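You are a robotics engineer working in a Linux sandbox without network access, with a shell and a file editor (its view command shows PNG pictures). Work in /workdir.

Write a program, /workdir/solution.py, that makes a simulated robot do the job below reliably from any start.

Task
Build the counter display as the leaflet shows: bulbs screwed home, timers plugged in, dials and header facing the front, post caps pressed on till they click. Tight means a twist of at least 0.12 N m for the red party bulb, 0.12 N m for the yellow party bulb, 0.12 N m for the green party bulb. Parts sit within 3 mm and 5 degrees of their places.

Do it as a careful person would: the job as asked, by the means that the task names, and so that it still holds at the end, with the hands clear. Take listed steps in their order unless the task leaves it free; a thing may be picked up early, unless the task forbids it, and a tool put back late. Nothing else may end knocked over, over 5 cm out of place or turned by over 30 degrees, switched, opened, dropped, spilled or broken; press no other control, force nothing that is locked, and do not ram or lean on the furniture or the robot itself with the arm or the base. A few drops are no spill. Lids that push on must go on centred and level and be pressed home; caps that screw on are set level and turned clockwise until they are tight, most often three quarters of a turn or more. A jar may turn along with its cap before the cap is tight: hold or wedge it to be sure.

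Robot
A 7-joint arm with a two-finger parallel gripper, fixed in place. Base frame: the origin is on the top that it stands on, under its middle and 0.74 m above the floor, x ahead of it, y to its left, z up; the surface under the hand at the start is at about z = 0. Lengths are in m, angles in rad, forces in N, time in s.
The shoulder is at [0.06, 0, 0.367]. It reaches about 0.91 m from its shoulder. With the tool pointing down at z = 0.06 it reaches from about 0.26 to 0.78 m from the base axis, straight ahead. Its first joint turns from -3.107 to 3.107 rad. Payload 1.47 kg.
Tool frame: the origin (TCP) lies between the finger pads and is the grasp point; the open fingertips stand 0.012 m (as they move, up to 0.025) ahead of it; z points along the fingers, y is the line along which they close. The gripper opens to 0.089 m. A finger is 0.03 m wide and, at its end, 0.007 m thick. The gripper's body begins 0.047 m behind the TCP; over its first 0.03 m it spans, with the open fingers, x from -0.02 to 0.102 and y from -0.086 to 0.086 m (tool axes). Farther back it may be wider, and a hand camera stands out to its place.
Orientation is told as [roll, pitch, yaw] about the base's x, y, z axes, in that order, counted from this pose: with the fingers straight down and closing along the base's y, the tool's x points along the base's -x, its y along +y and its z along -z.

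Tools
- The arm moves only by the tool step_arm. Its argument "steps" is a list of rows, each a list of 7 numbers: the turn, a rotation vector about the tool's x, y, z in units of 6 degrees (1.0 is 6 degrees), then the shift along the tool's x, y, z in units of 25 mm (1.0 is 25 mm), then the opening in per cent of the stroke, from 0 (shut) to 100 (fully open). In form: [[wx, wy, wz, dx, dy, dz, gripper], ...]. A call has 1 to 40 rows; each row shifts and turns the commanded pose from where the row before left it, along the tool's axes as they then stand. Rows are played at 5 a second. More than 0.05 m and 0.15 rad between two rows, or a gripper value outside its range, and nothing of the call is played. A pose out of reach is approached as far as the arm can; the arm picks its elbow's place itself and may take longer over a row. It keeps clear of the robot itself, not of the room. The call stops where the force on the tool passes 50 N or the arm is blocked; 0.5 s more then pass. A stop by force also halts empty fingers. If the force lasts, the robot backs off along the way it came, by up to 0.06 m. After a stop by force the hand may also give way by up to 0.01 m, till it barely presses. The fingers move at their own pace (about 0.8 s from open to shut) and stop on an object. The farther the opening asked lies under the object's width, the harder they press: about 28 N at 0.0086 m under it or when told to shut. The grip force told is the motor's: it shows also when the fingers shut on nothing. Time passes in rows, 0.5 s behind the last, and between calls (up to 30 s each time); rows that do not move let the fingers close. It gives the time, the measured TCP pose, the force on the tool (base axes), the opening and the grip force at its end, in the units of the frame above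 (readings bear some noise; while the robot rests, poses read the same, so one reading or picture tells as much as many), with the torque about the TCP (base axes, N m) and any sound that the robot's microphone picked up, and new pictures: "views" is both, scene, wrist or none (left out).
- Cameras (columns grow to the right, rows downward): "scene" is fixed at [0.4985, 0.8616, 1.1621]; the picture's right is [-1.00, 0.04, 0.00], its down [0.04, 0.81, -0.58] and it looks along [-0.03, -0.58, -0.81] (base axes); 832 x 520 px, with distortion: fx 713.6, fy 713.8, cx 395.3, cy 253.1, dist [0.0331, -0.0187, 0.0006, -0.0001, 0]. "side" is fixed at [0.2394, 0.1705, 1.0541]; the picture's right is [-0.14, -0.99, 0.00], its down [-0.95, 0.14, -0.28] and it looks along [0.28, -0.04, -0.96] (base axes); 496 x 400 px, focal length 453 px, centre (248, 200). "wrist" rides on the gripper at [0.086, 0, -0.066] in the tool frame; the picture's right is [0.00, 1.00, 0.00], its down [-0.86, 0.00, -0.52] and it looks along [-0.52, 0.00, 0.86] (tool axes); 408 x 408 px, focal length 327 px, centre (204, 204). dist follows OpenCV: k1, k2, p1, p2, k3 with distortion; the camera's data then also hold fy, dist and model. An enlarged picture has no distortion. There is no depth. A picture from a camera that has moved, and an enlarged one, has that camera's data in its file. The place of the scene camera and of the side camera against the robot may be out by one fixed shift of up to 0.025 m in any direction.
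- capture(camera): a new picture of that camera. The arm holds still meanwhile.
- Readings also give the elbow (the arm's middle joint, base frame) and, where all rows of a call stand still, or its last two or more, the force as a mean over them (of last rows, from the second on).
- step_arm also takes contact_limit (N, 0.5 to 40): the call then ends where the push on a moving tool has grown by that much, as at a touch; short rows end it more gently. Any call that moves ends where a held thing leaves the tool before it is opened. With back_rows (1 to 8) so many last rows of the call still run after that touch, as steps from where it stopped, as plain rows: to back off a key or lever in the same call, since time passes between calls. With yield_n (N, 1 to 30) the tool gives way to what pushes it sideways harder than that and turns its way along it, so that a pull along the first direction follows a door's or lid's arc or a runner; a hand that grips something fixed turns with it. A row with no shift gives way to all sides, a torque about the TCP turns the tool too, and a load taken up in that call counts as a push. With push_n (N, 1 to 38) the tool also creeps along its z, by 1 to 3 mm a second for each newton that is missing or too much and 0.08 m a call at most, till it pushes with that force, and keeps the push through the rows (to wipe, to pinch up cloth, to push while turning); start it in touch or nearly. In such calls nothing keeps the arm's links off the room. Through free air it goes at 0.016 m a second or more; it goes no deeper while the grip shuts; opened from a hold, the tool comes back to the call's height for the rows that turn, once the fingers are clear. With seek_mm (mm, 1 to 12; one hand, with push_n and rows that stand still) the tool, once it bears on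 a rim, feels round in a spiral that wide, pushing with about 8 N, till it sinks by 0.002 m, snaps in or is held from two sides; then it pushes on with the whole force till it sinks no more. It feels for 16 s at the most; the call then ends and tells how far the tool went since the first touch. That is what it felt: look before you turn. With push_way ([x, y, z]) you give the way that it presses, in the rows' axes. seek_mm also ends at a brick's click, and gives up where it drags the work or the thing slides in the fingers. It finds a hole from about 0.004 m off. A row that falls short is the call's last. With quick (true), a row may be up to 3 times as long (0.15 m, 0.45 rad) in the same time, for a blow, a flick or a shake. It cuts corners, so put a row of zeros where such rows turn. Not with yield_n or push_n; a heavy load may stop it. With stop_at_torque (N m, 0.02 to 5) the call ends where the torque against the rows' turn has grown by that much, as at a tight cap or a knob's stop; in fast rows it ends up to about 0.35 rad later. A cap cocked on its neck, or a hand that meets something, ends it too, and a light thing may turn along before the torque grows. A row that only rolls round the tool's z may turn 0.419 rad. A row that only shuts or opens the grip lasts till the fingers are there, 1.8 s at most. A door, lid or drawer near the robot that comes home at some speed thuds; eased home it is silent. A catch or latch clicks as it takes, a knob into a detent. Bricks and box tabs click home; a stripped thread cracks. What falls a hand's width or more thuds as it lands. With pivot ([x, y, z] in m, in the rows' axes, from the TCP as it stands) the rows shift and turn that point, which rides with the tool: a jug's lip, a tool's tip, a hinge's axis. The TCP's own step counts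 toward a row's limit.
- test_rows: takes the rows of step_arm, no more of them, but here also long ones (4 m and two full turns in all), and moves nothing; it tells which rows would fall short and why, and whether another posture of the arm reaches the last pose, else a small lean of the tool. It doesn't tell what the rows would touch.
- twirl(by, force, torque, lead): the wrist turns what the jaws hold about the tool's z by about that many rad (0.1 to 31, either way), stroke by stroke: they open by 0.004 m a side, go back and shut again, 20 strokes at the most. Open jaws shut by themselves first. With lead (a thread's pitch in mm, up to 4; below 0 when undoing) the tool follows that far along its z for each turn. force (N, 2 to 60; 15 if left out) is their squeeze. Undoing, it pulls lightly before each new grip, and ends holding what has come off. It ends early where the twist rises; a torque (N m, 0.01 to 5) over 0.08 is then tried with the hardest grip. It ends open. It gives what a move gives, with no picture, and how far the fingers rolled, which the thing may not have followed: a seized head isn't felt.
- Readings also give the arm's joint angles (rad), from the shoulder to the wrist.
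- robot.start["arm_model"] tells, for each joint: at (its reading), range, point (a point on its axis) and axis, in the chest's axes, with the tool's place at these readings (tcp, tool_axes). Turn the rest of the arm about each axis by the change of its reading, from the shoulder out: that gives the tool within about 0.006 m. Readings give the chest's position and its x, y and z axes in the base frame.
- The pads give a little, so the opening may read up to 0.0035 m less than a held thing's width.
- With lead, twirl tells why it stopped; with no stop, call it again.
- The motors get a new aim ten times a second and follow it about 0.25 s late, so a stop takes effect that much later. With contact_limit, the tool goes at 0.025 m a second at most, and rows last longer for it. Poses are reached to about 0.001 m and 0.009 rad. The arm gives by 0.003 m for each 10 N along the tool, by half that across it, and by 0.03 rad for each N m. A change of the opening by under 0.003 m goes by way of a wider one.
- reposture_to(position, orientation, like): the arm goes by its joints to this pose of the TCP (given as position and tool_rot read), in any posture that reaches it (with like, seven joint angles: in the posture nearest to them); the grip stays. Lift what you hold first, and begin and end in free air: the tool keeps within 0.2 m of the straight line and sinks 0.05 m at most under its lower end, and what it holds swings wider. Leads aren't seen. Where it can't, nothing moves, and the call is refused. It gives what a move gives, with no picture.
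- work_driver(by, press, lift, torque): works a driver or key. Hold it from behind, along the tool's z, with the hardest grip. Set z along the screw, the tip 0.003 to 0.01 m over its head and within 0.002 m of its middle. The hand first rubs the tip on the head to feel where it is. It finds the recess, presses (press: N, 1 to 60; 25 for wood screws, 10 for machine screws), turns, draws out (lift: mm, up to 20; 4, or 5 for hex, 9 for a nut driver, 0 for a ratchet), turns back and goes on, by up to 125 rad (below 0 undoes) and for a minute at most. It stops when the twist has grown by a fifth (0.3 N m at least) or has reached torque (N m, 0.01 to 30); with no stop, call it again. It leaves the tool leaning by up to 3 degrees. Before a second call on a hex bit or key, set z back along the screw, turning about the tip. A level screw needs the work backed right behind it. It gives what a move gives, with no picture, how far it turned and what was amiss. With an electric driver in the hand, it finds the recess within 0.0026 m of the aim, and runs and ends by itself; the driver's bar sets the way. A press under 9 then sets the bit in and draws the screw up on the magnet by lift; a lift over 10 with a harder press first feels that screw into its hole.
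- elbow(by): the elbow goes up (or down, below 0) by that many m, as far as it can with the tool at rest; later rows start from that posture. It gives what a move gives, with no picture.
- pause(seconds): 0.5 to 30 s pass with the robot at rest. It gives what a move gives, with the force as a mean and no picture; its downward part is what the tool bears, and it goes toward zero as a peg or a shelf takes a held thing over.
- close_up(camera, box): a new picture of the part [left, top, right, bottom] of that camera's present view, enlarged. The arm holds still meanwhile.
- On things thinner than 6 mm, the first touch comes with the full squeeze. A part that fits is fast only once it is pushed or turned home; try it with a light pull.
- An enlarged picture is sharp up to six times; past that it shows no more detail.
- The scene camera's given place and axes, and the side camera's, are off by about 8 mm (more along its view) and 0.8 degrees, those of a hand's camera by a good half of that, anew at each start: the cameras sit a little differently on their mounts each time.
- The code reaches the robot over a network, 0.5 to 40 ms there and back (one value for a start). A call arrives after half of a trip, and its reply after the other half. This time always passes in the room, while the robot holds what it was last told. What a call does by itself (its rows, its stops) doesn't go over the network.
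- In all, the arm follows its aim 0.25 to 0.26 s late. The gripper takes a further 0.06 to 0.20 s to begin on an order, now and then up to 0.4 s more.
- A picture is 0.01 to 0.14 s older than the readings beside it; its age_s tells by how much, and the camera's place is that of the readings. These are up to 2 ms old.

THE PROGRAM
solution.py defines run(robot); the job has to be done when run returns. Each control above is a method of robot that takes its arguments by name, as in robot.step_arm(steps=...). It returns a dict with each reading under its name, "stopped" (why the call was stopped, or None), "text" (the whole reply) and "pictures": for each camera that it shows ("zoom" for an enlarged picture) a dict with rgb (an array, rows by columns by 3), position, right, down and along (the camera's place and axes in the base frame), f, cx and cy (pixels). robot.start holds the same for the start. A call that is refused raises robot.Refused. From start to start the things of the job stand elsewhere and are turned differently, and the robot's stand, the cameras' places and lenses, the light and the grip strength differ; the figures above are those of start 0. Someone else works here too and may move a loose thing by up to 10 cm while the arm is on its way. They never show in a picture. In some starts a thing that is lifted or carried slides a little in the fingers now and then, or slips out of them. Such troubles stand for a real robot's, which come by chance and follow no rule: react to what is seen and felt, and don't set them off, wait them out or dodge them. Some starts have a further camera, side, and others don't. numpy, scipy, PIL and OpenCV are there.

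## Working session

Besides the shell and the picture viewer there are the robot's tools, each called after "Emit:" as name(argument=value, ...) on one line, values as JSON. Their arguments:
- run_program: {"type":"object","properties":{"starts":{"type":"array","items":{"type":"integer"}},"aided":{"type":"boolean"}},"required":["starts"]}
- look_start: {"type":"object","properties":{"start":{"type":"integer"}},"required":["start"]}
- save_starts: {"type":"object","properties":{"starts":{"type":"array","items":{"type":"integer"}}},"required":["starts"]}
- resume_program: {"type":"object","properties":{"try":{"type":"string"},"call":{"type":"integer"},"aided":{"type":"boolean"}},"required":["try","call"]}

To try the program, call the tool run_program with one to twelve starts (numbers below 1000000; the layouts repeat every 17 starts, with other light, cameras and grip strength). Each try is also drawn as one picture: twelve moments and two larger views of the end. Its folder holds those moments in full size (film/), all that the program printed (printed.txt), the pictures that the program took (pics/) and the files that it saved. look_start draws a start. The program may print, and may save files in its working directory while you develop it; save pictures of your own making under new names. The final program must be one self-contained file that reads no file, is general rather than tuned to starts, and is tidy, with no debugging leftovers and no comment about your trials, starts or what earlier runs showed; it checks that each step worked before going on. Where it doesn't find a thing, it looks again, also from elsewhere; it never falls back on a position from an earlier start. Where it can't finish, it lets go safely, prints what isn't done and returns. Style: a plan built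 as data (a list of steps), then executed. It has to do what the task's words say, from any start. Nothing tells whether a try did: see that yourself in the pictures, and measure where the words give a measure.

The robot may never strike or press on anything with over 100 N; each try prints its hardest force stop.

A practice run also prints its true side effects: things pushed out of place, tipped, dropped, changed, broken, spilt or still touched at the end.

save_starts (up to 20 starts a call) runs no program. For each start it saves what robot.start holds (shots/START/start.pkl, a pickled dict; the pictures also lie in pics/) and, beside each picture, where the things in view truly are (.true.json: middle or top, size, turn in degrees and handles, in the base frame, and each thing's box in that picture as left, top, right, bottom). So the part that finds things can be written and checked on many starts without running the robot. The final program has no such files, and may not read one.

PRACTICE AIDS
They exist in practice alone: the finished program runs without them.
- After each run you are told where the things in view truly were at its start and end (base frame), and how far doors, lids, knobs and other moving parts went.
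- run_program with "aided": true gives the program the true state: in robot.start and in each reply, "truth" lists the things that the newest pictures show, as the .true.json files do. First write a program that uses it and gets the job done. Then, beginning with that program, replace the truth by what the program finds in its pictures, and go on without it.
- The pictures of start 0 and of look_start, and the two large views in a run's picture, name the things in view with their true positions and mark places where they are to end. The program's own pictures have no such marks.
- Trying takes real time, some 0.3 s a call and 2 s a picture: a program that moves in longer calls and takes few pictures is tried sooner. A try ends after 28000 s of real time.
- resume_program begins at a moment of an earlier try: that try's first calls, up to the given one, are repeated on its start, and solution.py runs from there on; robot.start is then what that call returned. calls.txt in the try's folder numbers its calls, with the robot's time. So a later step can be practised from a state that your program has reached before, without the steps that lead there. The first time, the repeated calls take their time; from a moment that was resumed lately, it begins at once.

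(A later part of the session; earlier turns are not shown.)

```bash
cd /workdir; cat dev/src/50_parts.py
```

```text
# ---------------------------------------------------------------- the parts; each has its origin in the middle of its foot

@dataclass(frozen=True)
class Colour:
    """A hue with its tolerance, in degrees, and a mix of channels that sets it off from grey and from wood."""
    hue: float
    leeway: float
    mix: tuple

    def paint(self, rgb):
        hue, saturation, value = np.moveaxis(cv2.cvtColor(rgb, cv2.COLOR_RGB2HSV), -1, 0)
        miss = np.abs((hue - self.hue + 180) % 360 - 180)
        return ramp(miss, self.leeway, self.leeway / 2) * ramp(saturation, 0.3, 0.5) * ramp(value, 12, 25)


RED, ORANGE = Colour(357, 14, (1, -1.4, 0.4)), Colour(18, 11, (1, -1.4, 0.4))
YELLOW, GREEN = Colour(48, 12, (-0.3, 1, -0.7)), Colour(138, 40, (-1.3, 1.5, -0.2))
BLUE = Colour(205, 16, (-1, 0, 1))


def fringe(sight):
    """How much smaller a patch of colour shows from afar."""
    return 0.0036 * max(norm(sight) - 0.15, 0)


@dataclass
class Grip:
    """The tool's pose in the part's frame, the width between the pads, and the opening to come with.

    tip: the angle by which the closing fingers tip the part over its x axis.
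    rolls: how far the part may roll from one pad towards the other.
    corners: the lower corners, left or right, with which the part may go into its seat first; 0 is level.
    """
    tool: np.ndarray
    width: float
    opening: float
    cost: float
    tip: float = 0.0
    rolls: tuple = (0,)
    corners: tuple = (0,)

    def on(self, T):
        return T @ spin(X, self.tip) @ self.tool


def turns(count):
    return [spin(Z, 2 * np.pi * i / count) for i in range(count)]


def nearest(T, choices, other):
    """A pose, with that one of some turns which leaves it least turned against another pose."""
    return min((T @ turn for turn in choices), key=lambda turned: apart(turned, other)[1])


def both_ways(*degrees):
    return np.unique(np.outer((-DEG, DEG), degrees))


def pinches(at, sides, width, opening, leans, depths, cost=0.0, axes=np.eye(4), **details):
    """Grips with the camera to one of the `sides` and the fingertips one of the `depths` past a point."""
    return [Grip(pose(at) @ axes @ hand_pose((0, 0, 0), side, lean) @ pose((depth - tip_reach(width)) * Z),
                 width, opening, cost + 0.5 * rank, **details)
            for side in sides for lean in leans for rank, depth in enumerate(depths)]


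def nips(at, sides, width, slopes, cost, face):
    """Grips on the edges of a thin part, from either face, that a lower corner of the fingertips barely passes.

    `face` has its z square to the part; the slopes are those of the hand over that face, in degrees.
    """
    grips = []
    for flip, side, slope, (rank, depth) in itertools.product((0, np.pi), sides, slopes, enumerate((0.006, 0.0012))):
        lean = (90 - slope) * DEG
        corner = (0.015 * np.sign(-lean), 0, tip_reach(width))
        tool = pose(at) @ face @ spin(Y, flip) @ hand_pose(-depth * Z, side, lean) @ pose(np.negative(corner))
        grips.append(Grip(tool, width, width + 0.010, cost + rank))
    return grips


class Kind:
    """What the parts of one kind share.

    anchor: the middle of its bulk.
    blocks, balls: the part as an obstacle and as a load.
    alike: the turns that leave it the same; twins: those that leave it looking the same.
    lookalike: the turns that leave only its silhouette the same.
    doubts: the turns that are tried at each look, since one picture tells them apart.
    tumbles: the turns, in degrees, that bring it into its ways of lying, grouped by how far these are from upright.
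    steady: the groups of tumbles in which it may be laid down.
    blur: how coarsely its place is searched for.
    play: how far it may rise, tilt about its own x and y, and turn, where it stands.
    wobble: how far it may tilt and turn in its seat if it is not home.
    sway: how far it may swing between the pads.
    makeshifts: other turns in which it goes into its seat, with their costs.
    outlook: how far above its seat the hand stops to look.
    probe, touch: how far it goes into its seat at first, and with at most what force; bite: from where on it is in.
    depth, push: how far the hand takes it in, and with what force; sunk: how far it is in when it is home.
    top, press: where and how hard the fingertips press it home.
    """
    alike = twins = lookalike = doubts = turns(1)
    steady, makeshifts = (), []
    blur = 0.008
    wobble, sway = (0.04, 0.04, 0.03), 24 * DEG
    outlook, probe, bite = 0.025, 0.007, 0.004
    touch, push, press = 4, 5, 12
    clicks = False

    def __init__(self, colour=None):
        self.colour = colour
        self.rests = [(stage, self.resting(turn)) for stage, group in enumerate(self.tumbles) for turn in group]

    @property
    def sunk(self):
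        return self.depth

    @property
    def fall(self):
        """How far it goes into its seat by its own weight."""
        return 0.002 if self.clicks else self.depth

    def resting(self, turn):
        """Its pose, turned like this, on a level surface and with its anchor over the origin."""
        T = pose(turn=np.multiply(turn, DEG)) @ pose(-self.anchor)
        return raised(T, max(np.abs(B[2, :3]) @ half + rounding - B[2, 3] for B, half, rounding in moved(T, self.blocks)))

    def bedded(self, T, level, leeway=1):
        """The way of resting on the level that T comes near to, or else T."""
        anchor = apply(T, self.anchor)
        rests = [rest @ turn for _, rest in self.rests for turn in self.alike]
        rest = min(rests, key=lambda rest: tilt_of(T @ inv(rest)))
        height, twist = level + apply(rest, self.anchor)[2], T @ inv(rest)
        if tilt_of(twist) < 0.14 * leeway and abs(anchor[2] - height) < 0.006 * leeway:
            return pose((*anchor[:2], level), azimuth(twist[:, 0]) * Z) @ rest
        return T

    def nearest(self, T, other):
        """Of the poses in which the part is the same as at T, the one that is least turned against the other pose."""
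        return nearest(T, self.alike, other)

    def faces_right(self, view, T):
        return True

    def righted(self, T):
        """The pose to which the closing fingers bring it."""
        return T

    def entering(self, corner, inset, height):
        """Its pose as it comes to its seat, in the frame of the seat's mouth."""
        return pose(height * Z)


class Card(Kind):
    """A flat part that goes into its seat with one lower corner first.  The hand camera sees it edge on.

    HALF: half its length; SLOPE: how it is tilted at first; HOOK: how far its corner then reaches into the groove.
    SLACK: how far past its place it goes before the groove's end is felt.
    """
    CORNERS = (-1, 1)
    tumbles = [[(0, 0, 0)], [(90, 0, 0), (-90, 0, 0)]]

    def entering(self, corner, inset, height, slope=1.0):
        tip = corner * self.HALF * X
        return pose(tip + (-corner * inset, 0, height), corner * slope * self.SLOPE * Y) @ pose(-tip)


class Bulb(Kind):
    anchor, RADIUS, SEAM, SLIGHT = 0.0563 * Z, 0.0222, 0.0426, both_ways(0, 4, 8, 12)
    blocks = [block(anchor, (0, 0, 0), RADIUS), block((0, 0, 0.02), (0, 0, 0.013), 0.007)]
    balls = np.array([(*anchor, RADIUS), (0, 0, 0.007, 0.007), (0, 0, 0.024, 0.01)])
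    alike = turns(12)
    tumbles = [[(0, 0, 0)], [(73, 0, 0)]]
    play, wobble = (1e-4, 0.04, 0.04, 1e-6), (0.003, 0.003, 1e-6)
    depth, sunk = 0.0115, 0.0202
    steady = (1,)
    grips = (pinches(anchor, [0], 0.045, 0.060, np.arange(-45, 16, 15) * DEG, (0.020, 0.014, 0.009), rolls=SLIGHT)
             + pinches(anchor, np.arange(12) * 30 * DEG, 0.045, 0.056, both_ways(0, 20), (0.012,), 3,
                       spin(X, -73 * DEG), rolls=SLIGHT))

    def outline(self, eye):
        globe = ball_outline(self.anchor, self.RADIUS - fringe(eye - self.anchor), eye, self.colour.mix, 48)
        seam = near_side(ring(self.SEAM * Z, 0.018, self.colour.mix, 30), eye)
        ends = near_side(np.vstack([ring(0.0224 * Z, 0.008, BRIGHT, 24), ring(0.0035 * Z, 0.0065, BRIGHT, 24, either=1)]), eye)
        seam[:, 6:9] = ends[:, 6:9] = -Z
        stem = np.vstack([cone_outline((0.004, 0.0069), (0.0195, 0.0069), eye, BRIGHT, 8, either=1),
                          cone_outline((0.023, 0.0083), (0.029, 0.0102), eye, BRIGHT, 4, either=1),
                          cone_outline((0.029, 0.0102), (self.SEAM, 0.018), eye, BRIGHT, 4, either=1), ends])
        aside = norm(np.cross(unit(stem[:, :3] - eye), self.anchor - eye), axis=1)
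        return np.vstack([globe[globe[:, 2] > self.SEAM], seam[(seam[:, :3] - self.anchor) @ unit(eye - self.anchor) > 0.006],
                          stem[(aside > self.RADIUS + 0.001) | (eye[2] < self.anchor[2])]])


class Timer(Kind):
    anchor, top, DIAL, FACE = 0.035 * Z, 0.0555 * Z, np.array((0, -0.018, 0.0555)), 0.0512
    HALF = np.array((0.0259, 0.0439, 0.0163))
    blocks = [block(anchor, HALF - 0.005, 0.005), block(DIAL - 0.004 * Z, (0.018, 0.018, 0), 0.004),
              block(0.011 * Z, (0.0095, 0, 0.0085), 0.0025)]
    balls = np.array(grid((-0.009, 0.009), (-0.027, -0.009, 0.009, 0.027), (0.037,), 0.018)
                     + grid((-0.0095, 0.0095), (0,), (0.003, 0.011), 0.003))
    tumbles = [[(0, 0, 0), (23, 0, 0), (-23, 0, 0)], [(90, 0, 0), (-90, 0, 0)], [(0, 49, 0), (0, -49, 0)],
               [(0, 90, 0), (0, -90, 0), (180, 0, 0)]]
    lookalike = turns(1) + [pose(0.035 * Z, np.pi * axis) @ pose(-0.035 * Z) for axis in (X, Y, Z)]
    doubts = turns(2)
    play = (0.003, 0.2, 0.2, 0.2)
    blur = 0.018
    depth, touch, push, press = 0.019, 10, 20, 38
    clicks, steady = True, (0, 1, 3)
    grips = (sum((pinches((0, y, 0.035), both_ways(90), 0.052, 0.066, np.arange(-180, 180, 15) * DEG, (0.011, 0.005, 0),
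                          20 * abs(y)) for y in (0, -0.012, 0.012, -0.024, 0.024)), [])
             + sum((pinches((0, y, 0.035), both_ways(90), 0.056, 0.072, both_ways(0, 15, 35), (0.016, 0.011),
                            12 * abs(roll), spin(Y, roll), rolls=both_ways(0, 12, 24))
                    for roll in both_ways(12, 24, 42, 60, 120, 138, 162)
                    for y in ((0,) if abs(roll) < 0.5 else (-0.026, 0.026))), [])
             + pinches((0, 0.024, 0.035), (0, np.pi), 0.0326, 0.050, both_ways(0, 15, 30, 45, 60, 75, 90), (0.004, -0.002),
                       axes=spin(X, -np.pi / 2))
             + pinches((0, -0.018, 0.0372), (0, np.pi), 0.0368, 0.054, both_ways(0, 20, 40, 60, 80), (0.004, -0.002), 2,
                       spin(X, np.pi / 2)))

    def outline(self, eye):
        rim = ring(self.DIAL, 0.022, -BRIGHT, 40)
        details = [skyline(rim, eye) if eye[2] > self.DIAL[2] else near_side(rim, eye)]
        if eye[2] > self.DIAL[2]:
            details += [near_side(ring((*self.DIAL[:2], self.FACE), 0.022, -BRIGHT, 40), eye)]
            details += [ring((x, 0.023, self.FACE), 0.0025, -BRIGHT, 8) for x in (-0.0096, 0.0096)]
        details += [placed(pose(at), cone_outline((0.002, 0.0023), (0.018, 0.0023), eye - at, BRIGHT, 5, either=1))
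                    for at in (-0.0095 * X, 0.0095 * X)]
        details = np.vstack(details)
        return np.vstack([box_outline(self.anchor, self.HALF, eye, BRIGHT, 0.007, 0.006, either=1),
                          details[~screened(eye, details[:, :3], [block(self.anchor, self.HALF - 0.001)])]])


class Ticket(Card):
    HALF, SLOPE, HOOK, SLACK = 0.025, 14 * DEG, 0.004, 0.0007
    anchor, top = 0.018 * Z, 0.036 * Z
    blocks = [block(anchor, (HALF, 0.0015, 0.018))]
    balls = np.array(grid(np.linspace(-0.022, 0.022, 7), (0,), (0.003, 0.018, 0.033), 0.003))
    twins, lookalike = turns(2), turns(1) + [pose(top, np.pi * Y)]
    steady, makeshifts = (1,), [(twins[1], 8)]
    blur = 0.014
    play, wobble = (1e-4, 0.04, 1e-4, 0.04), (0.08, 0.08, 0.01)
    outlook, bite, depth = 0.09, 0.003, 0.0092
    grips = (pinches(0.027 * Z, (0, np.pi), 0.003, 0.014, both_ways(0, 12, 24, 32), (0.010, 0.006, 0.003), corners=Card.CORNERS)
             + pinches(0.027 * Z, both_ways(90), 0.050, 0.060, both_ways(0, 10, 20, 30), (0.010, 0.006, 0.003), 2)
             + nips(0.021 * Z, both_ways(90), 0.050, (25, 30, 37, 45, 60, 75, 90), 4, spin(X, np.pi / 2))
             + nips(anchor, (0, np.pi), 0.036, (90,), 5, spin(X, np.pi / 2)))

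    def outline(self, eye):
        shape = box_outline(self.anchor, (self.HALF, 0.0015, 0.018), eye, self.colour.mix, 0.003)
        facing = unit(eye - self.anchor)[1]
        if abs(facing) < 0.25:
            return shape
        field = frame((0, 0, 0), 0.0203, 0.0079, np.negative(self.colour.mix), 8, 0.2)
        return np.vstack([shape[(shape[:, 1] * facing > 0) | (abs(facing) < 0.8)],
                          placed(pose((0, 0.0015 * np.sign(facing), 0.0174), np.pi / 2 * X), field)])

    def faces_right(self, view, T):
        """Whether the lettering is above the price field.  Only a ticket that lies down can be the wrong way up."""
        bands = [apply(T, np.array(grid((-0.001, 0.001), (0,), (z - 0.001, z, z + 0.001), 0))[:, None, :3]
                       + np.linspace(-0.009, 0.009, 19)[:, None] * X) for z in (0.0305, 0.0045)]
        upper, lower = (np.abs(np.diff(view.colours(view.project(band))[..., 2])).mean() for band in bands)
        return tilt_of(T) < 0.3 or abs(unit(view.pose[:3, 3] - T[:3, 3]) @ T[:3, 1]) < 0.4 or upper > lower


class Post(Kind):
    LENGTH = 0.177
    anchor, top = LENGTH / 2 * Z, LENGTH * Z
    blocks = [block(anchor, (0.008, 0.008, LENGTH / 2))]
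    balls = np.array(grid((0,), (0,), np.linspace(0.009, LENGTH - 0.009, 12), 0.01))
    lookalike = [*turns(4), *pose(top, np.pi * Y) @ turns(4)]
    tumbles = [[(0, 0, 0)], [(90, 0, 0), (-90, 0, 0), (0, 90, 0), (0, -90, 0)]]
    steady, makeshifts = (1,), [(turn, 8) for turn in lookalike[1:4]]
    blur = 0.025
    play, wobble = (1e-4, 0.006, 0.006, 0.03), (0.003, 0.003, 0.03)
    probe, bite, depth = 0.018, 0.01, 0.035
    SIDES = np.arange(4) * 90 * DEG
    grips = (pinches(top - 0.015 * Z, SIDES, 0.016, 0.036, both_ways(0, 12, 24), (0.022,))
             + pinches(top - 0.03 * Z, SIDES, 0.016, 0.036, both_ways(35, 45, 60), (0, -0.003, -0.006, -0.009), 1)
             + pinches(anchor, SIDES, 0.016, 0.036, both_ways(75, 90, 105), (0.005, 0.001), 1))

    def outline(self, eye):
        top = self.top
        shape = [box_outline(self.anchor, (0.008, 0.008, self.LENGTH / 2), eye, BRIGHT, 0.006, either=1),
                 line(top - 0.008 * (X + Y), top - 0.008 * (X - Y), -X, BRIGHT, 6, either=1),
                 line(top - 0.004 * Y, top + 0.004 * Y, X, BRIGHT, 6)]
        for side in (-Y, Y):
            shape += [line(top + 0.008 * (side - X), top + 0.008 * (side + X), side, BRIGHT, 6, either=1),
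                      line(top + 0.005 * side, top + 0.005 * side + 0.008 * X, -side, BRIGHT, 4, 0.2)]
            if eye[0] > 0.02:
                lip = 0.008 * X + 0.002 * side
                shape.append(line(lip + 0.038 * Z, lip + 0.173 * Z, side, -BRIGHT, 14, 0.01))
        seam = frame(0.035 * Z, 0.008, 0.008, BRIGHT, 4, 0.2)
        seam = seam[seam[:, 6:9] @ unit(eye - 0.035 * Z) > 0.3]
        shape.append(edges(seam[:, :3], seam[:, 3:6], -Z, BRIGHT, 1))
        return np.vstack(shape)


class Header(Card):
    HALF, HEIGHT, SLOPE, HOOK, SLACK = 0.119, 0.130, 5 * DEG, 0.007, 0.0035
    anchor, top = HEIGHT / 2 * Z, HEIGHT * Z
    blocks = [block(anchor, (HALF, 0.0015, HEIGHT / 2))]
    balls = np.array(grid(np.linspace(-0.114, 0.114, 13), (0,), np.linspace(0.005, 0.125, 6), 0.005))
    lookalike, doubts = turns(2), [spin(X, lean * DEG) @ turn for turn in turns(2) for lean in (0, -3, 3)]
    blur = 0.04
    play, wobble = (1e-4, 0.03, 1e-4, 0.02), (0.003, 0.08, 0.01)
    bite, depth, push = 0.09, 0.142, 8
    grips = sum((pinches((x, 0, 0.122), (0, np.pi), 0.003, 0.040, both_ways(0, 15, 30, 42), (0.0245,),
                         20 * abs(x) + 600 * tip ** 2, tip=tip, corners=Card.CORNERS)
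                 for x in (0, -0.02, 0.02, -0.04, 0.04) for tip in both_ways(0, 1.3, 2.4)), [])

    def righted(self, T):
        """In its holder it may lean by 3 degrees either way, and it jams there if it is tipped any farther."""
        return pose(T[:3, 3], azimuth(T[:, 0]) * Z) if tilt_of(T) < 0.1 else T

    def outline(self, eye):
        printed = eye[1] < -0.02
        sides = box_outline(self.anchor, (self.HALF, 0.0015, self.HEIGHT / 2), eye,
                            self.colour.mix if printed else BRIGHT, 0.008, either=not printed)
        top = [line((-self.HALF, y, self.HEIGHT), (self.HALF, y, self.HEIGHT), np.sign(y) * Y, BRIGHT, 20, 0.02, 1)
               for y in (-0.0015, 0.0015)]
        return np.vstack([sides[sides[:, 2] < self.HEIGHT - 0.001], *top])

    def faces_right(self, view, T):
        """Whether the face in view is blue just where the printed one should be."""
        side = apply(inv(T), view.pose[:3, 3])[1]
        spots = apply(T, self.balls[self.balls[:, 2] > 0.04, :3])
        spots = spots[view.sees(spots)]
        if abs(side) < 0.04 or len(spots) < 10:
            return True
        return (view.look_up(self.colour.paint(view.rgb), spots).mean() > 0.25) == (side < 0)


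class Cap(Kind):
    anchor, top = 0.009 * Z, 0.018 * Z
    blocks = [block(anchor, (0.0115, 0.0115, 0.009))]
    balls = np.array(grid((-0.004, 0.004), (-0.004, 0.004), (0.009,), 0.009))
    alike = turns(4)
    lookalike = doubts = turns(1) + [pose(top, np.pi * Y)]
    tumbles = [[(0, 0, 0)], [(90, 0, 0)], [(180, 0, 0)]]
    play, wobble = (1e-4, 1e-4, 1e-4, 0.2), (0.008, 0.008, 0.03)
    sway = 1 * DEG
    depth, touch, push, press = 0.009, 6, 12, 20
    clicks, steady = True, (0, 1, 2)
    grips = sum((pinches(0.009 * Z, [0], 0.023, opening, np.arange(-165, 166, 15) * DEG, (0.005, 0.001, -0.003, -0.007),
                         cost, tip=tip * DEG)
                 for opening, tip, cost in ((0.040, 0, 0), (0.031, 0, 1), (0.034, -7, 4), (0.034, 7, 4))), [])

    def outline(self, eye):
        if norm(eye - self.anchor) < 0.138:
            skirt = box_outline(0.0045 * Z, (0.0113, 0.0113, 0.0043), eye, self.colour.mix, 0.0025)
            head = box_outline(0.0135 * Z, (0.0109, 0.0109, 0.0045), eye, BRIGHT, 0.0025, 0.0012, either=1)
            shape = np.vstack([skirt[skirt[:, 2] < 0.0085], head[(head[:, 2] > 0.011) | (eye[2] > 0.02)]])
        else:
            half = np.subtract((0.0113, 0.0113, 0.0092), fringe(eye - self.anchor))
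            shape = box_outline(self.anchor, half, eye, self.colour.mix, 0.0025, 0.0012)
        if unit(eye - self.anchor)[2] > -0.6:
            return shape
        inside = np.vstack([frame(z * Z, 0.0083, 0.0083, BRIGHT, 6) for z in (0.003, 0.009)])
        inside[:, 12] = 1
        for z, opening in ((0, 0.0100), (0.003, 0.0084)):
            passing = inside[:, :2] + (eye[:2] - inside[:, :2]) * (inside[:, 2:3] - z) / (inside[:, 2:3] - eye[2])
            inside = inside[np.abs(passing).max(1) < opening]
        return np.vstack([shape, inside])


@dataclass(eq=False)
class Part:
    """A part, where it was last believed to be in the base frame, and whether it is known to be there."""
    kind: Kind
    pose: np.ndarray
    seen: bool = True
    fitted: bool = False

    @property
    def place(self):
        return apply(self.pose, self.kind.anchor)
```

```bash
cd /workdir; cat dev/src/60_cell.py dev/src/90_main.py
```

```text
# ---------------------------------------------------------------- finding postures and ways between them

@dataclass
class Exit:
    """Straight moves that lead from a pose into the open, and the posture there."""
    path: list
    q: np.ndarray
    length: float


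class Cell:
    """The arm among the things around it."""

    def __init__(self, arm):
        self.arm, self.chain = arm, arm.chain
        self.kit = self.board = None
        self.parts = []
        self.held = self.hold = None

    def carry(self, part, hold):
        """Notes which part is in the hand, if any, and its pose in the tool frame."""
        self.held, self.hold = part, hold
        self.arm.load = NO_LOAD if part is None else np.c_[apply(hold, part.kind.balls[:, :3]), part.kind.balls[:, 3]]

    def part_blocks(self, without=None, doubtful=False):
        return [piece for part in self.parts if (part.seen or doubtful) and part is not without
                for piece in moved(part.pose, part.kind.blocks)]

    def blocks(self, without=None):
        """All that the arm must keep clear of, but for one part; that is the held one unless another is named."""
        found = STAND + [TABLE]
        if self.kit is not None:
            found += moved(self.kit, PLINTH) + moved(self.board, BOARD + BACKDROP)
        return found + self.part_blocks(without or self.held, doubtful=True)

    def level(self, point):
        """The height of the surface under a point."""
        for B, half, _ in moved(self.kit, TERRACES) + moved(self.board, BOARD[:1]):
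            if (np.abs(apply(inv(B), point)) < half)[:2].all():
                return B[2, 3] + half[2]
        return 0.0

    def is_near_board(self, point):
        x, y, _ = apply(inv(self.board), point)
        return abs(x) < 0.5 and -0.35 < y < 0.28

    def free_spots(self, part, count=3):
        """Poses, with all headings, at those few places on the board that have the most room round them."""
        spots = apply(self.board, np.array(grid(np.arange(-0.36, 0.37, 0.02), np.arange(-0.04, 0.19, 0.02), [0.02], 0))[:, :3])
        gaps = np.min([distances(spots, *piece) for piece in self.blocks(part) if piece[0][2, 3] > BOARD_TOP], axis=0)
        found = []
        for _ in range(count):
            found.append(spots[gaps.argmax()] * (1, 1, 0) + BOARD_TOP * Z)
            gaps[norm(spots - found[-1], axis=1) < 0.1] = -1
        return np.array([pose(spot) @ turn for spot in found for turn in turns(12)])

    def move_kit(self, kit):
        """Notes the plinth's new pose; what is fitted to it goes along."""
        for part in self.parts:
            if part.fitted:
                part.pose = kit @ inv(self.kit) @ part.pose
        self.kit = kit

    def rate(self, paths, balls, blocks, margin=0.0):
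        """What each short path of tool poses (n, m, 4, 4) costs; infinite if it is out of reach or not free."""
        costs, gaps = np.full(len(paths), np.inf), np.ones(len(paths))
        free = np.flatnonzero(tilt_of(paths[:, 0] @ DOWN) < 65 * DEG)
        for i in range(paths.shape[1]):
            gaps[free] = np.minimum(gaps[free], room(paths[free, i], balls, blocks))
            free = free[gaps[free] > margin]
        if len(free):
            q, reached, cost = None, True, 0
            for i in range(paths.shape[1]):
                q, there = self.chain.solve(paths[free, i], q)
                reached &= there & (clearance(*self.chain.body(q, NO_LOAD), blocks) > 0.01)
                cost = np.maximum(cost, self.chain.awkwardness(q))
            cost += 0.03 * np.abs(q - self.arm.q).sum(1) + 2 * ramp(gaps[free], margin + 0.008, margin) ** 2
            costs[free] = np.where(reached, cost, np.inf)
        return costs

    def open_to(self, opening):
        """Sets the opening of the empty hand, first drawing it back if the fingers would meet something."""
        arm = self.arm
        if abs(opening - arm.opening) > 0.001:
            balls = np.vstack([finger_balls(gap) for gap in np.linspace(arm.gap, opening, 5)])
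            for _ in range(3):
                if room(arm.tool[None], balls, self.blocks())[0] < 0.005:
                    arm.glide(arm.tool @ pose(-0.025 * Z))
            arm.set_opening(opening)

    def exits(self, T, q, balls, blocks):
        """Ways up from a pose, and from there in or out, that end in a posture fit to sweep the joints from."""
        outward = unit((T[:3, 3] - self.chain.shoulder) * (1, 1, 0))
        least = min(room(T[None], balls, blocks)[0] - 0.002, 0.008)
        found = []
        for first in (Z, -T[:3, 2]):
            for up, out in itertools.product((0, 0.05, 0.1, 0.17, 0.25), (0, 0.06, -0.06, 0.14, -0.14, -0.28)):
                above = pose(up * first) @ T
                path = [above] * bool(up) + [pose(out * outward) @ above] * bool(out)
                gaps = room(along([T] + path), balls, blocks)
                if gaps.min() > least and gaps[-1] > 0.03:
                    found.append(Exit(path, q, up + abs(out)))
        if not found:
            return []
        corners = np.array([(way.path or [T])[0] for way in found])
        stops, turned = self.chain.solve(corners, np.tile(q, (len(found), 1)))
        stops, reached = self.chain.solve(np.array([(way.path or [T])[-1] for way in found]), stops)
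        easy = turned & reached & (stops[:, 3] < self.chain.high[3] - 0.06)
        return [Exit(way.path, stop, way.length) for way, stop, ok in zip(found, stops, easy) if ok]

    def is_free(self, a, b, balls, blocks):
        """Whether a sweep of the joints keeps its distance, which at its ends may be less."""
        centres, radii = self.chain.body(sweep(a, b), balls)
        gaps = clearance(centres, radii, blocks)
        ends = [gaps[end] + 0.15 * norm(centres - centres[end], axis=2).max(1) for end in (0, -1)]
        return min(gaps[0], gaps[-1]) > 0.004 and (gaps >= np.minimum(np.minimum(*ends) - 0.002, 0.025)).all()

    def legs(self, a, b):
        """Splits a sweep of the joints until the tool keeps near the straight line in each piece."""
        places = self.chain.forward(sweep(a, b))[0][:, :3, 3]
        stray = norm(places - np.linspace(places[0], places[-1], len(places)), axis=1).max()
        if stray < 0.16 and places[:, 2].min() > min(places[0, 2], places[-1, 2]) - 0.03:
            return [b]
        return self.legs(a, (a + b) / 2) + self.legs((a + b) / 2, b)

    def swing(self, q):
        """Sweeps the joints to a posture.  A part is carried the same way, but slowly and in straight moves."""
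        arm = self.arm
        if self.held or not all(arm.reposture(leg) for leg in self.legs(arm.q, q)):
            poses = self.chain.forward(sweep(arm.q, q))[0]
            arm.glide(*poses[:0:-3][::-1])
            if not is_near(arm.tool, poses[-1], 0.01, 0.05) and not arm.reposture(q):
                raise Trouble('the arm does not get there')

    def travel(self, goal):
        """Brings the tool to a pose: straight into the open, a sweep of the joints, and straight in again."""
        arm, balls, blocks = self.arm, self.arm.balls(), self.blocks()
        if is_near(arm.tool, goal, 0.12, 0.3):
            gaps = room(np.array([between(arm.tool, goal, share) for share in np.linspace(0, 1, 12)]), balls, blocks)
            if gaps.min() > min(gaps[0], gaps[-1], 0.012) - 0.002:
                return arm.glide(goal)
        q, reached = self.chain.solve(goal[None])
        entries = self.exits(goal, q[0], balls, blocks) if reached[0] else []
        for attempt in range(3 * bool(entries)):
            pairs = sorted(itertools.product(self.exits(arm.tool, arm.q, balls, blocks), entries),
                           key=lambda pair: sum(way.length + 0.1 * bool(way.path) for way in pair))
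            out, entry = next(((out, entry) for out, entry in pairs[:40] + pairs[40::len(pairs) // 100 + 1]
                               if self.is_free(out.q, entry.q, balls, blocks)), (None, None))
            if out is None:
                if attempt:
                    break
                arm.move(raised(arm.tool @ pose(-0.04 * Z), 0.02), pace=0.005, contact_limit=8)
                continue
            if out.path:
                arm.glide(*out.path)
                if not self.is_free(arm.q, entry.q, balls, blocks):
                    continue
            self.swing(entry.q)
            if entry.path:
                arm.glide(*entry.path[-2::-1], goal)
            return
        raise Trouble('there is no free way')


def room(poses, balls, blocks):
    return clearance(carried(poses, balls), balls[:, 3], blocks)


def along(corners):
    """Poses at short intervals on straight moves that keep the tool's orientation."""
    places = [np.linspace(a[:3, 3], b[:3, 3], int(apart(a, b)[0] / 0.012) + 2) for a, b in zip(corners, corners[1:])]
    places = np.vstack([corners[0][:3, 3]] + places)
    poses = np.tile(corners[0], (len(places), 1, 1))
    poses[:, :3, 3] = places
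    return poses


def sweep(a, b):
    return np.linspace(a, b, int(np.abs(b - a).max() / 0.04) + 6)


# ---------------------------------------------------------------- the job

BULBS = {'red': Bulb(RED), 'yellow': Bulb(YELLOW), 'green': Bulb(GREEN)}
TICKETS = {'red': Ticket(RED), 'yellow': Ticket(YELLOW), 'green': Ticket(GREEN)}
TIMER, POST, HEADER, CAP = Timer(), Post(), Header(BLUE), Cap(ORANGE)
SIDES = ('left', 'right')
POST_TOP = PLINTH_TOP + Post.LENGTH

# The places that the kit board has for its parts; they only tell where to look first.
HOMES = ([(BULBS[colour], pose((0.245, y, BOARD_TOP))) for colour, y in zip(BULBS, (0.16, -0.02, 0.07))]
         + [(TIMER, pose((0.36, y, BOARD_TOP + 0.003))) for y in (0.015, 0.145)]
         + [(TICKETS[colour], pose((-0.245, y, BOARD_TOP))) for colour, y in zip(TICKETS, (0.115, 0.185, 0.045))]
         + [(POST, pose((-0.325, y, BOARD_TOP))) for y in (0.03, 0.13)]
         + [(HEADER, pose((-0.395, 0.09, BOARD_TOP), np.pi / 2 * Z))]
         + [(CAP, pose((x, -0.045, BOARD_TOP))) for x in (-0.31, -0.24)])


def make_plan():
    """The leaflet's steps in their order."""
    return ([Step(f'screw in the {colour} bulb', BULBS[colour], pose(top), 'lower_in', 'screw_home')
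             for colour, top in zip(BULBS, LAMPS)]
            + [Step(f'plug in the {side} timer', TIMER, pose(top), 'lower_in', 'press_home')
               for side, top in zip(SIDES, OUTLETS)]
            + [Step(f'slot in the {colour} ticket', TICKETS[colour], pose(top), 'slide_in', 'press_home')
               for colour, top in zip(TICKETS, SLOTS)]
            + [Step(f'stand up the {side} post', POST, pose(top) @ turn, 'lower_in', 'press_home')
               for side, top, turn in zip(SIDES, SLEEVES, turns(2))]
            + [Step('slide in the header', HEADER, pose((0, SLEEVES[0][1], POST_TOP)), 'slide_in', 'press_home')]
            + [Step(f'press on the {side} cap', CAP, pose((*top[:2], POST_TOP)), 'lower_in', 'press_home')
               for side, top in zip(SIDES, SLEEVES)])


def build(builder, plan):
    builder.eyes.survey(HOMES)
    if all(builder.perform(step) for step in plan):
        for step in builder.look_over(plan):
            builder.perform(step, 1 if step.state == 'started' else 10)


def run(robot):
    plan, builder = make_plan(), Builder(robot)
    for stage in (lambda: build(builder, plan), builder.stand_back):
        try:
            stage()
        except (Trouble, robot.Refused) as trouble:
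            print(f'Stopped: {trouble}')
    left = [step.title for step in plan if step.state != 'done']
    print('Not done: ' + '; '.join(left) if left else 'The display is built.')
```

```bash
cd /workdir; cat dev/src/80_build.py
```

```text
# ---------------------------------------------------------------- handling the parts

@dataclass
class Step:
    """Which kind of part goes where, and the methods that start it in its seat and bring it home.

    `mouth` is its pose in the kit frame as it enters its seat.
    """
    title: str
    kind: Kind
    mouth: np.ndarray
    start: str
    finish: str
    part: Part = None
    state: str = 'open'

    def goal(self, kit):
        return raised(kit @ self.mouth, -self.kind.sunk)


class Builder:
    HOVER, LIFT = 0.06, 0.04

    def __init__(self, robot):
        self.arm = Arm(robot)
        self.cell = Cell(self.arm)
        self.eyes = Eyes(self.cell)
        self.grip = self.taken_from = None
        self.misses = []

    def perform(self, step, tries=10):
        """Carries out a step, trying again when something goes wrong; True once it is seen to be done."""
        lost = False
        for _ in range(tries):
            try:
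                if lost:
                    lost = False
                    self.eyes.retrace(step.part, (self.taken_from, raised(self.cell.kit @ step.mouth, -step.kind.fall)))
                    step.state = 'started' if self.is_in_seat(step) else 'open'
                if step.state == 'open':
                    if not self.cell.held:
                        self.fetch(step)
                    getattr(self, step.start)(step)
                if step.state == 'started':
                    getattr(self, step.finish)(step)
                self.confirm(step)
                return True
            except Trouble as trouble:
                print(f'{step.title}: {trouble}')
                if isinstance(trouble, Lost):
                    self.release()
                    lost, step.part.seen = True, False
        return False

    def is_in_seat(self, step):
        """Whether the part was seen standing in its seat, if not all the way down."""
        part, kind = step.part, step.kind
        goal = kind.nearest(step.goal(self.cell.kit), part.pose)
        x, y, z = apply(inv(goal), part.pose[:3, 3])
        return part.seen and np.hypot(x, y) < 0.004 and z < kind.sunk and apart(goal, part.pose)[1] < 20 * DEG

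    def confirm(self, step):
        """Looks whether the part is home.  If not, it is due for another push, or for a new start."""
        part, goal = step.part, step.goal(self.cell.kit)
        part.fitted = self.eyes.inspect(part, goal)
        if part.fitted and step.state != 'started':
            step.state = 'done'
            return
        if not part.seen:
            self.eyes.refind_plinth()
            self.eyes.search(part)
        worth_a_push = self.is_in_seat(step) and (step.state != 'pressed' or step.kind.clicks)
        step.state = 'started' if worth_a_push else 'open'
        raise Trouble('it does not sit in its place')

    def look_over(self, plan):
        """Checks the whole display once more; gives the steps that have come undone."""
        cell = self.cell
        cell.open_to(STROKE)
        views = [self.eyes.look_at(apply(cell.kit, 0.1 * Z), 0.4, azimuth(cell.kit[:, 0]) + side, 35 * DEG, margin=0.04)
                 for side in (-30 * DEG, -150 * DEG)]
        for step in plan:
            if not self.eyes.shows_home(step.part, step.goal(cell.kit), views):
                with contextlib.suppress(Trouble):
                    self.confirm(step)
        return [step for step in plan if step.state != 'done']

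    def stand_back(self):
        """Lays down what is still in the hand, and takes the hand away from the display."""
        if self.cell.held:
            self.set_down(self.taken_from)
        if self.cell.kit is not None:
            self.eyes.look_at(apply(self.cell.kit, 0.1 * Z), 0.4, margin=0.06)

    # ------------------------------------------------------------ picking up

    def rate_grips(self, part, grips, places, taking=False):
        """What each grip costs on each short way of the part (n, m, 4, 4), at whose first pose the hand comes or goes."""
        costs = np.zeros((len(grips), len(places)))
        openings = np.array([(grip.opening if taking else grip.width + 0.009, grip.width) for grip in grips])
        tools = np.array([grip.on(places) if taking else places @ grip.tool for grip in grips])
        for opening, width in np.unique(openings, axis=0):
            rows = (openings == (opening, width)).all(1)
            paths = tools[rows].reshape(-1, *places.shape[1:])
            paths = np.concatenate([paths[:, :1] @ pose(-self.HOVER * Z), paths], axis=1)
            balls = np.vstack([hand_balls(opening), finger_balls(width)])
            costs[rows] = self.cell.rate(paths, balls, self.cell.blocks(part)).reshape(-1, len(places))
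        for miss in self.misses:
            costs += 3 * ramp(norm(tools[:, :, 0, :3] - miss[:3], axis=2) @ (0.1, 0, 0.1, 1), 0.12, 0)
        leans = tilt_of(tools[:, :, 0] @ DOWN)
        return costs + 0.5 * leans + leans ** 2

    def seatings(self, step, part, grips):
        """The ways to seat a part (its pose at the mouth, its leading corner, its way out of the seat), and their costs."""
        kind, ways, extras = step.kind, [], []
        corners = sorted({corner for grip in grips for corner in grip.corners})
        for (turn, extra), corner in itertools.product([(turn, 0) for turn in kind.alike] + kind.makeshifts, corners):
            mouth = self.cell.kit @ step.mouth @ turn
            extras.append([extra if corner in grip.corners else np.inf for grip in grips])
            ways.append((mouth, corner, [raised(mouth, -kind.depth), mouth @ kind.entering(corner, 0, -0.005),
                                         mouth @ kind.entering(corner, 0, kind.outlook)]))
        return ways, self.rate_grips(part, grips, np.array([way[2] for way in ways])) + np.transpose(extras)

    def lifts(self, poses):
        return np.stack([poses, raised(poses, self.LIFT)], axis=1)

    def takings(self, part):
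        """The ways to take a part up: the cost, its pose, and the grip."""
        poses = part.kind.righted(part.pose) @ np.array(part.kind.alike)
        costs = self.rate_grips(part, part.kind.grips, self.lifts(poses), True)
        return [(row.min() + grip.cost, poses[row.argmin()], grip)
                for row, grip in zip(costs, part.kind.grips) if np.isfinite(row.min())]

    def direct_moves(self, step, part, takings):
        """Moves that lead straight to the seat: the cost, the part, its pose, the grip, and its pose at the end."""
        ways, costs = self.seatings(step, part, [grip for *_, grip in takings])
        return [(cost + row.min(), part, T, grip, ways[row.argmin()][2][0]) for (cost, T, grip), row in zip(takings, costs)]

    def stopovers(self, step, part, takings):
        """Moves that lay the part down in the open, where it can be taken up for its seat, or else nearer to upright."""
        kind, moves = step.kind, []
        spots = self.cell.free_spots(part)
        seatings = self.seatings(step, part, kind.grips)[1].min(1) + [grip.cost for grip in kind.grips]
        for stage, rest in kind.rests:
            def handiest(offers, count):
                offers = [(cost + lean, T, grip, rest @ turn) for cost, T, grip in offers for turn in kind.alike
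                          if (lean := tilt_of(rest @ turn @ grip.tool @ DOWN)) < 62 * DEG and np.isfinite(cost)]
                return sorted(offers, key=lambda offer: offer[0])[:count * (stage in kind.steady)]

            layings, onward = handiest(takings, 5), np.full(len(spots), 20.0 + 6 * stage)
            for cost, _, grip, lying in handiest(zip(seatings, seatings, kind.grips), 12 * bool(layings)):
                onward = np.minimum(onward, cost + self.rate_grips(part, [grip], self.lifts(spots @ lying), True)[0])
            for cost, T, grip, lying in layings:
                row = self.rate_grips(part, [grip], self.lifts(spots @ lying))[0] + onward
                moves.append((cost + row.min(), part, T, grip, spots[row.argmin()] @ lying))
        return moves

    def choose(self, step):
        """The part to take next, the grip, and where to lay it down first if it cannot be seated like that."""
        parts = [step.part] if step.part else [part for part in self.cell.parts if part.kind is step.kind and not part.fitted]
        for part in parts:
            if not part.seen:
                self.eyes.search(part)
        if not any(part.seen for part in parts):
            raise Trouble('it is nowhere to be seen')
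        takings = {part: self.takings(part) for part in parts if part.seen}
        for plan_moves in [self.direct_moves] + [self.stopovers] * bool(step.kind.steady):
            moves = [move for part, ways in takings.items() if ways for move in plan_moves(step, part, ways)]
            for cost, part, T, grip, end in sorted(moves, key=lambda move: move[0])[:40]:
                if np.isfinite(cost) and self.arm.can_reach(grip.on(T)) and self.arm.can_reach(end @ grip.tool):
                    part.pose = T
                    return part, grip, end if plan_moves == self.stopovers else None
        self.eyes.review(parts[0].place)
        raise Trouble('there is no way to take hold of it')

    def fetch(self, step):
        """Picks a part up in a grip that will do for its seat."""
        cell, eyes = self.cell, self.eyes
        if isinstance(step.kind, Card):
            eyes.face(next(part for part in cell.parts if part.kind is step.kind))
        hidden = False
        for _ in range(8):
            part, grip, stopover = self.choose(step)
            planned = part.pose
            cell.open_to(grip.opening)
            cell.travel(grip.on(planned) @ pose(-self.HOVER * Z))
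            view = eyes.view()
            if not (eyes.track(part, view) or hidden):
                eyes.search(part, view)
                hidden = part.seen and is_near(part.kind.nearest(part.pose, planned), planned, 0.005, 0.15)
            elif is_near(grip.on(planned), grip.on(part.kind.righted(part.pose)), 0.006, 0.12):
                step.part, part.seen, hidden = part, True, False
                self.take(part, grip)
                if stopover is None:
                    return
                self.set_down(stopover)
        raise Trouble('it does not keep still')

    def take(self, part, grip):
        part.pose = part.kind.righted(part.pose)
        arm, target = self.arm, grip.on(part.pose)
        complaint = 'the hand met something on its way to the part'
        if arm.move(target @ pose(-0.05 * Z), target, pace=0.005, contact_limit=4):
            if carried(target[None], finger_balls(grip.width))[0, :, 2].min() < self.cell.level(part.place) + 0.006:
                arm.move(raised(target, -0.007), pace=0.001, contact_limit=2)
                arm.glide(raised(arm.tool, tip_reach(grip.width) - tip_reach(grip.opening) + 0.0003))
                target[2, 3] = arm.tool[2, 3]
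            hold = pose(apply(inv(arm.tool), target[:3, 3]) * (1, 0, 1)) @ inv(grip.tool)
            arm.set_opening(0.0)
            complaint = 'the fingers did not close on the part'
            if 0.55 * grip.width < arm.gap < grip.width + 0.003:
                self.grip, self.taken_from, arm.width = grip, part.pose @ spin(X, grip.tip), grip.width
                self.cell.carry(part, hold)
                if arm.move(raised(arm.tool, self.LIFT), pace=0.005, contact_limit=14):
                    return
                complaint = 'the part is stuck'
                self.release()
            arm.set_opening(grip.opening)
        self.misses.append(target)
        arm.glide(target @ pose(-self.HOVER * Z), pace=0.01)
        self.eyes.review(part.place)
        raise Trouble(complaint)

    # ------------------------------------------------------------ putting down

    def put(self, *poses, **options):
        """Moves the held part through poses; True if nothing stopped it."""
        return self.arm.move(*(T @ inv(self.cell.hold) for T in poses), **options)

    def sunk(self, mouth):
        return mouth[2, 3] - (self.arm.tool @ self.cell.hold)[2, 3]

    def release(self):
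        """Notes that the hand is empty."""
        self.cell.held.pose, self.arm.width = self.arm.tool @ self.cell.hold, 0.0
        self.cell.carry(None, None)

    def let_go(self):
        self.release()
        self.arm.set_opening(self.grip.width + 0.009)
        self.withdraw()

    def withdraw(self):
        arm = self.arm
        goal = arm.tool @ pose(-0.055 * Z)
        arm.glide(goal, pace=0.015)
        if apart(arm.tool, goal)[0] > 0.004:
            arm.glide(goal, pace=0.015)

    def feel(self):
        """Lets the held part, which bears on the rim of a hole, feel round for the way in."""
        arm = self.arm
        arm.play(arm.still(2), push_n=6, seek_mm=4, push_way=(-arm.tool[2, :3]).tolist())

    def present_grip(self):
        return replace(self.grip, tool=inv(self.cell.hold))

    def set_down(self, wish):
        """Lowers the held part till it touches, and lets go: as wished if the hand can, or else where there is room."""
        part, kind = self.cell.held, self.cell.held.kind
        options = [(0, wish)] + [(10 + stage, spot @ rest @ turn) for spot in self.cell.free_spots(part)
                                 for stage, rest in kind.rests if stage in kind.steady for turn in kind.alike]
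        extras, places = map(np.array, zip(*options))
        T = places[np.argmin(self.rate_grips(part, [self.present_grip()], self.lifts(places))[0] + extras)]
        self.cell.travel(raised(T, self.LIFT) @ inv(self.cell.hold))
        if self.put(raised(T, 0.01), pace=0.005, contact_limit=4):
            self.put(raised(T, -0.01), pace=0.002, contact_limit=3)
        if self.sunk(T) < -0.004 and tilt_of(T) < 0.3 and not isinstance(kind, Card):
            self.feel()
        self.let_go()

    # ------------------------------------------------------------ starting a part in its seat

    def line_up(self, step):
        """Brings the held part over its seat and looks at both; gives its pose at the mouth and the leading corner."""
        cell, eyes = self.cell, self.eyes
        for _ in range(4):
            hold, kit = cell.hold, cell.kit
            ways, costs = self.seatings(step, cell.held, [self.present_grip()])
            if not np.isfinite(costs.min()):
                break
            mouth, corner, way = ways[costs.argmin()]
            cell.travel(way[-1] @ inv(hold))
            view = eyes.view()
            if self.grip.width > 0.01:
                eyes.check_hold(view, self.grip.rolls)
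            if not eyes.check_plinth(view):
                eyes.refind_plinth()
            elif is_near(hold, cell.hold, 0.008, 0.06):
                return cell.kit @ inv(kit) @ mouth, corner
        self.set_down(self.taken_from)
        raise Trouble('it lies badly in the hand')

    def push_in(self, step, mouth):
        """Pushes the part down as far as it goes with the force that suits it."""
        arm, kind = self.arm, step.kind
        if kind.depth - self.sunk(mouth) > 0.015:
            arm.move(raised(arm.tool, self.sunk(mouth) - kind.depth + 0.005), pace=0.005, contact_limit=kind.push)
        for _ in range(3):
            arm.move(raised(arm.tool, self.sunk(mouth) - kind.depth - 0.012), pace=0.002, contact_limit=kind.push)
            if self.sunk(mouth) > kind.depth - (0.008 if kind.clicks else 0.002):
                break

    def lower_in(self, step):
        """Lowers the held part into the mouth of its seat, feeling for it if need be, and pushes it in."""
        arm, kind = self.arm, step.kind
        arm.clicked = False
        for aside in (0, 0.0007, -0.0007):
            mouth = self.line_up(step)[0] @ pose(aside * Y)
            if self.put(raised(mouth, 0.007), pace=0.005, contact_limit=kind.touch + 2):
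                for _ in range(2):
                    if self.sunk(mouth) < -0.003:
                        self.put(raised(mouth, -kind.probe), pace=0.0015, contact_limit=kind.touch)
            if self.sunk(mouth) < kind.bite:
                self.feel()
            if self.sunk(mouth) > kind.bite:
                self.push_in(step, mouth)
            if kind.bite < self.sunk(mouth) < kind.depth + 0.009 or (kind.clicks and arm.clicked):
                step.state = 'home' if (arm.clicked if kind.clicks else kind.depth == kind.sunk) else 'started'
                return self.let_go()
            arm.glide(raised(arm.tool, max(self.sunk(mouth), 0) + 0.02), pace=0.008)
        self.set_down(self.taken_from)
        raise Trouble('it does not find its seat')

    def slide_in(self, step):
        """Hooks one lower corner of a card into its groove, brings it up to the groove's end, levels it and lowers it."""
        arm, kind = self.arm, step.kind
        if 0 in self.grip.corners:
            return self.lower_in(step)
        mouth, corner = self.line_up(step)

        def hang(inset, height, slope=1.0, **options):
            return self.put(pose(aside * mouth[:3, 1]) @ mouth @ kind.entering(corner, inset, height, slope), **options)

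        def corner_place():
            x, _, z = apply(inv(mouth) @ arm.tool @ self.cell.hold, corner * kind.HALF * X)
            return kind.HALF - corner * x, z

        def is_at_end(stops):
            """The farther a stop is from where the groove should end, the more often it has to recur."""
            repeats = sum(abs(stop - stops[-1]) < 0.0005 + kind.SLACK / 4 for stop in stops)
            return repeats > np.searchsorted((0.0008, 0.0015 + kind.SLACK), abs(stops[-1]))

        height, clear, stops = -kind.HOOK, 0.008, []
        for aside in (0, 0.001, -0.001, 0):
            if hang(0.004, clear, pace=0.005, contact_limit=5) and hang(0.004, height, pace=0.0015, contact_limit=3.5):
                break
            clear = corner_place()[1] + 0.006
        else:
            # A corner that is stopped wherever it is tried has met the groove's bottom: the card hangs that much lower.
            slide = corner_place()[1] + kind.depth
            if slide < 0.02:
                self.cell.carry(self.cell.held, inv(arm.tool) @ raised(arm.tool @ self.cell.hold, -slide))
            height = corner_place()[1] + 0.004
            hang(0.004, height)
        for force in np.arange(1.6, 3.7, 0.4):
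            if hang(-0.007 - 2 * kind.SLACK, height, pace=0.0007, contact_limit=force):
                break
            stops.append(corner_place()[0] + kind.SLACK)
            if is_at_end(stops):
                hang(stops[-1], height, 0, turn=kind.SLOPE / 10, contact_limit=4)
                hang(stops[-1], max(-0.02, 0.003 - kind.depth), 0, pace=0.002, contact_limit=4)
                if self.sunk(mouth) > 0.002:
                    self.push_in(step, mouth)
                if self.sunk(mouth) > kind.bite:
                    step.state = 'home'
                    return self.let_go()
                break
        arm.glide(raised(arm.tool, max(self.sunk(mouth), 0) + 0.03), pace=0.008)
        self.set_down(self.taken_from)
        raise Trouble('it does not find its groove')

    # ------------------------------------------------------------ bringing a part home

    def press_home(self, step):
        """Presses on the middle of the part's top with the tips of the shut fingers."""
        arm, cell, kind = self.arm, self.cell, step.kind
        cell.open_to(0.0)
        top = apply(step.goal(np.eye(4)), kind.top)
        leans = [spin(axis, lean) for axis in (X, Y) for lean in both_ways(0, 12, 24, 36)]
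        tools = np.array([cell.kit @ hand_pose(top, side) @ lean @ pose(-tip_reach(0) * Z)
                          for side in (0, np.pi) for lean in leans])
        costs = cell.rate(np.stack([raised(tools, 0.04), tools], axis=1), hand_balls(0), cell.blocks(step.part), -0.002)
        tool = tools[np.argmin(costs + 3 * tilt_of(tools @ DOWN))]
        above = raised(tool, 0.025 + step.part.pose[2, 3] - step.goal(cell.kit)[2, 3])
        cell.travel(above)
        arm.move(raised(tool, -0.01), pace=0.003, contact_limit=4)
        arm.move(raised(tool, -0.02), pace=0.001, contact_limit=kind.press - 6)
        step.state, step.part.pose = 'pressed', step.goal(cell.kit)
        arm.glide(raised(above, 0.02), pace=0.015)
        cell.open_to(0.06)

    def screw_home(self, step):
        """Turns a bulb clockwise, stroke by stroke, till it is tight; the camera keeps away from the robot."""
        arm, cell, kind = self.arm, self.cell, step.kind
        swing, wide, firm, twist = 1.5, 2 * kind.RADIUS + 0.012, 2 * kind.RADIUS - 0.0045, 0.2
        globe = apply(raised(step.goal(cell.kit), 0.006), kind.anchor)
        tool = hand_pose(globe, azimuth(globe - arm.chain.shoulder) + swing)
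        cell.open_to(wide)
        cell.travel(raised(tool, self.HOVER))
        arm.picture()
        if not arm.move(tool, pace=0.005, contact_limit=4):
            self.withdraw()
            return
        for _ in range(9):
            arm.opening = firm
            nudge_in = [[0, 0, 0, 0, 0, 0.0007 / 0.025, arm.per_cent()]]
            tight = not arm.play(arm.still() + nudge_in + arm.roll(2 * swing, 0.2), stop_at_torque=twist)
            tight = tight and not arm.play(arm.roll(0.5, 0.04), stop_at_torque=twist)
            arm.set_opening(wide)
            if tight:
                step.state, step.part.pose = 'home', step.goal(cell.kit)
                return self.withdraw()
            back = wrap(azimuth(tool[:, 0]) - azimuth(arm.tool[:, 0]) - swing) + swing
            arm.play(arm.roll(-back, 0.4))
            arm.glide(tool)
        self.withdraw()
```

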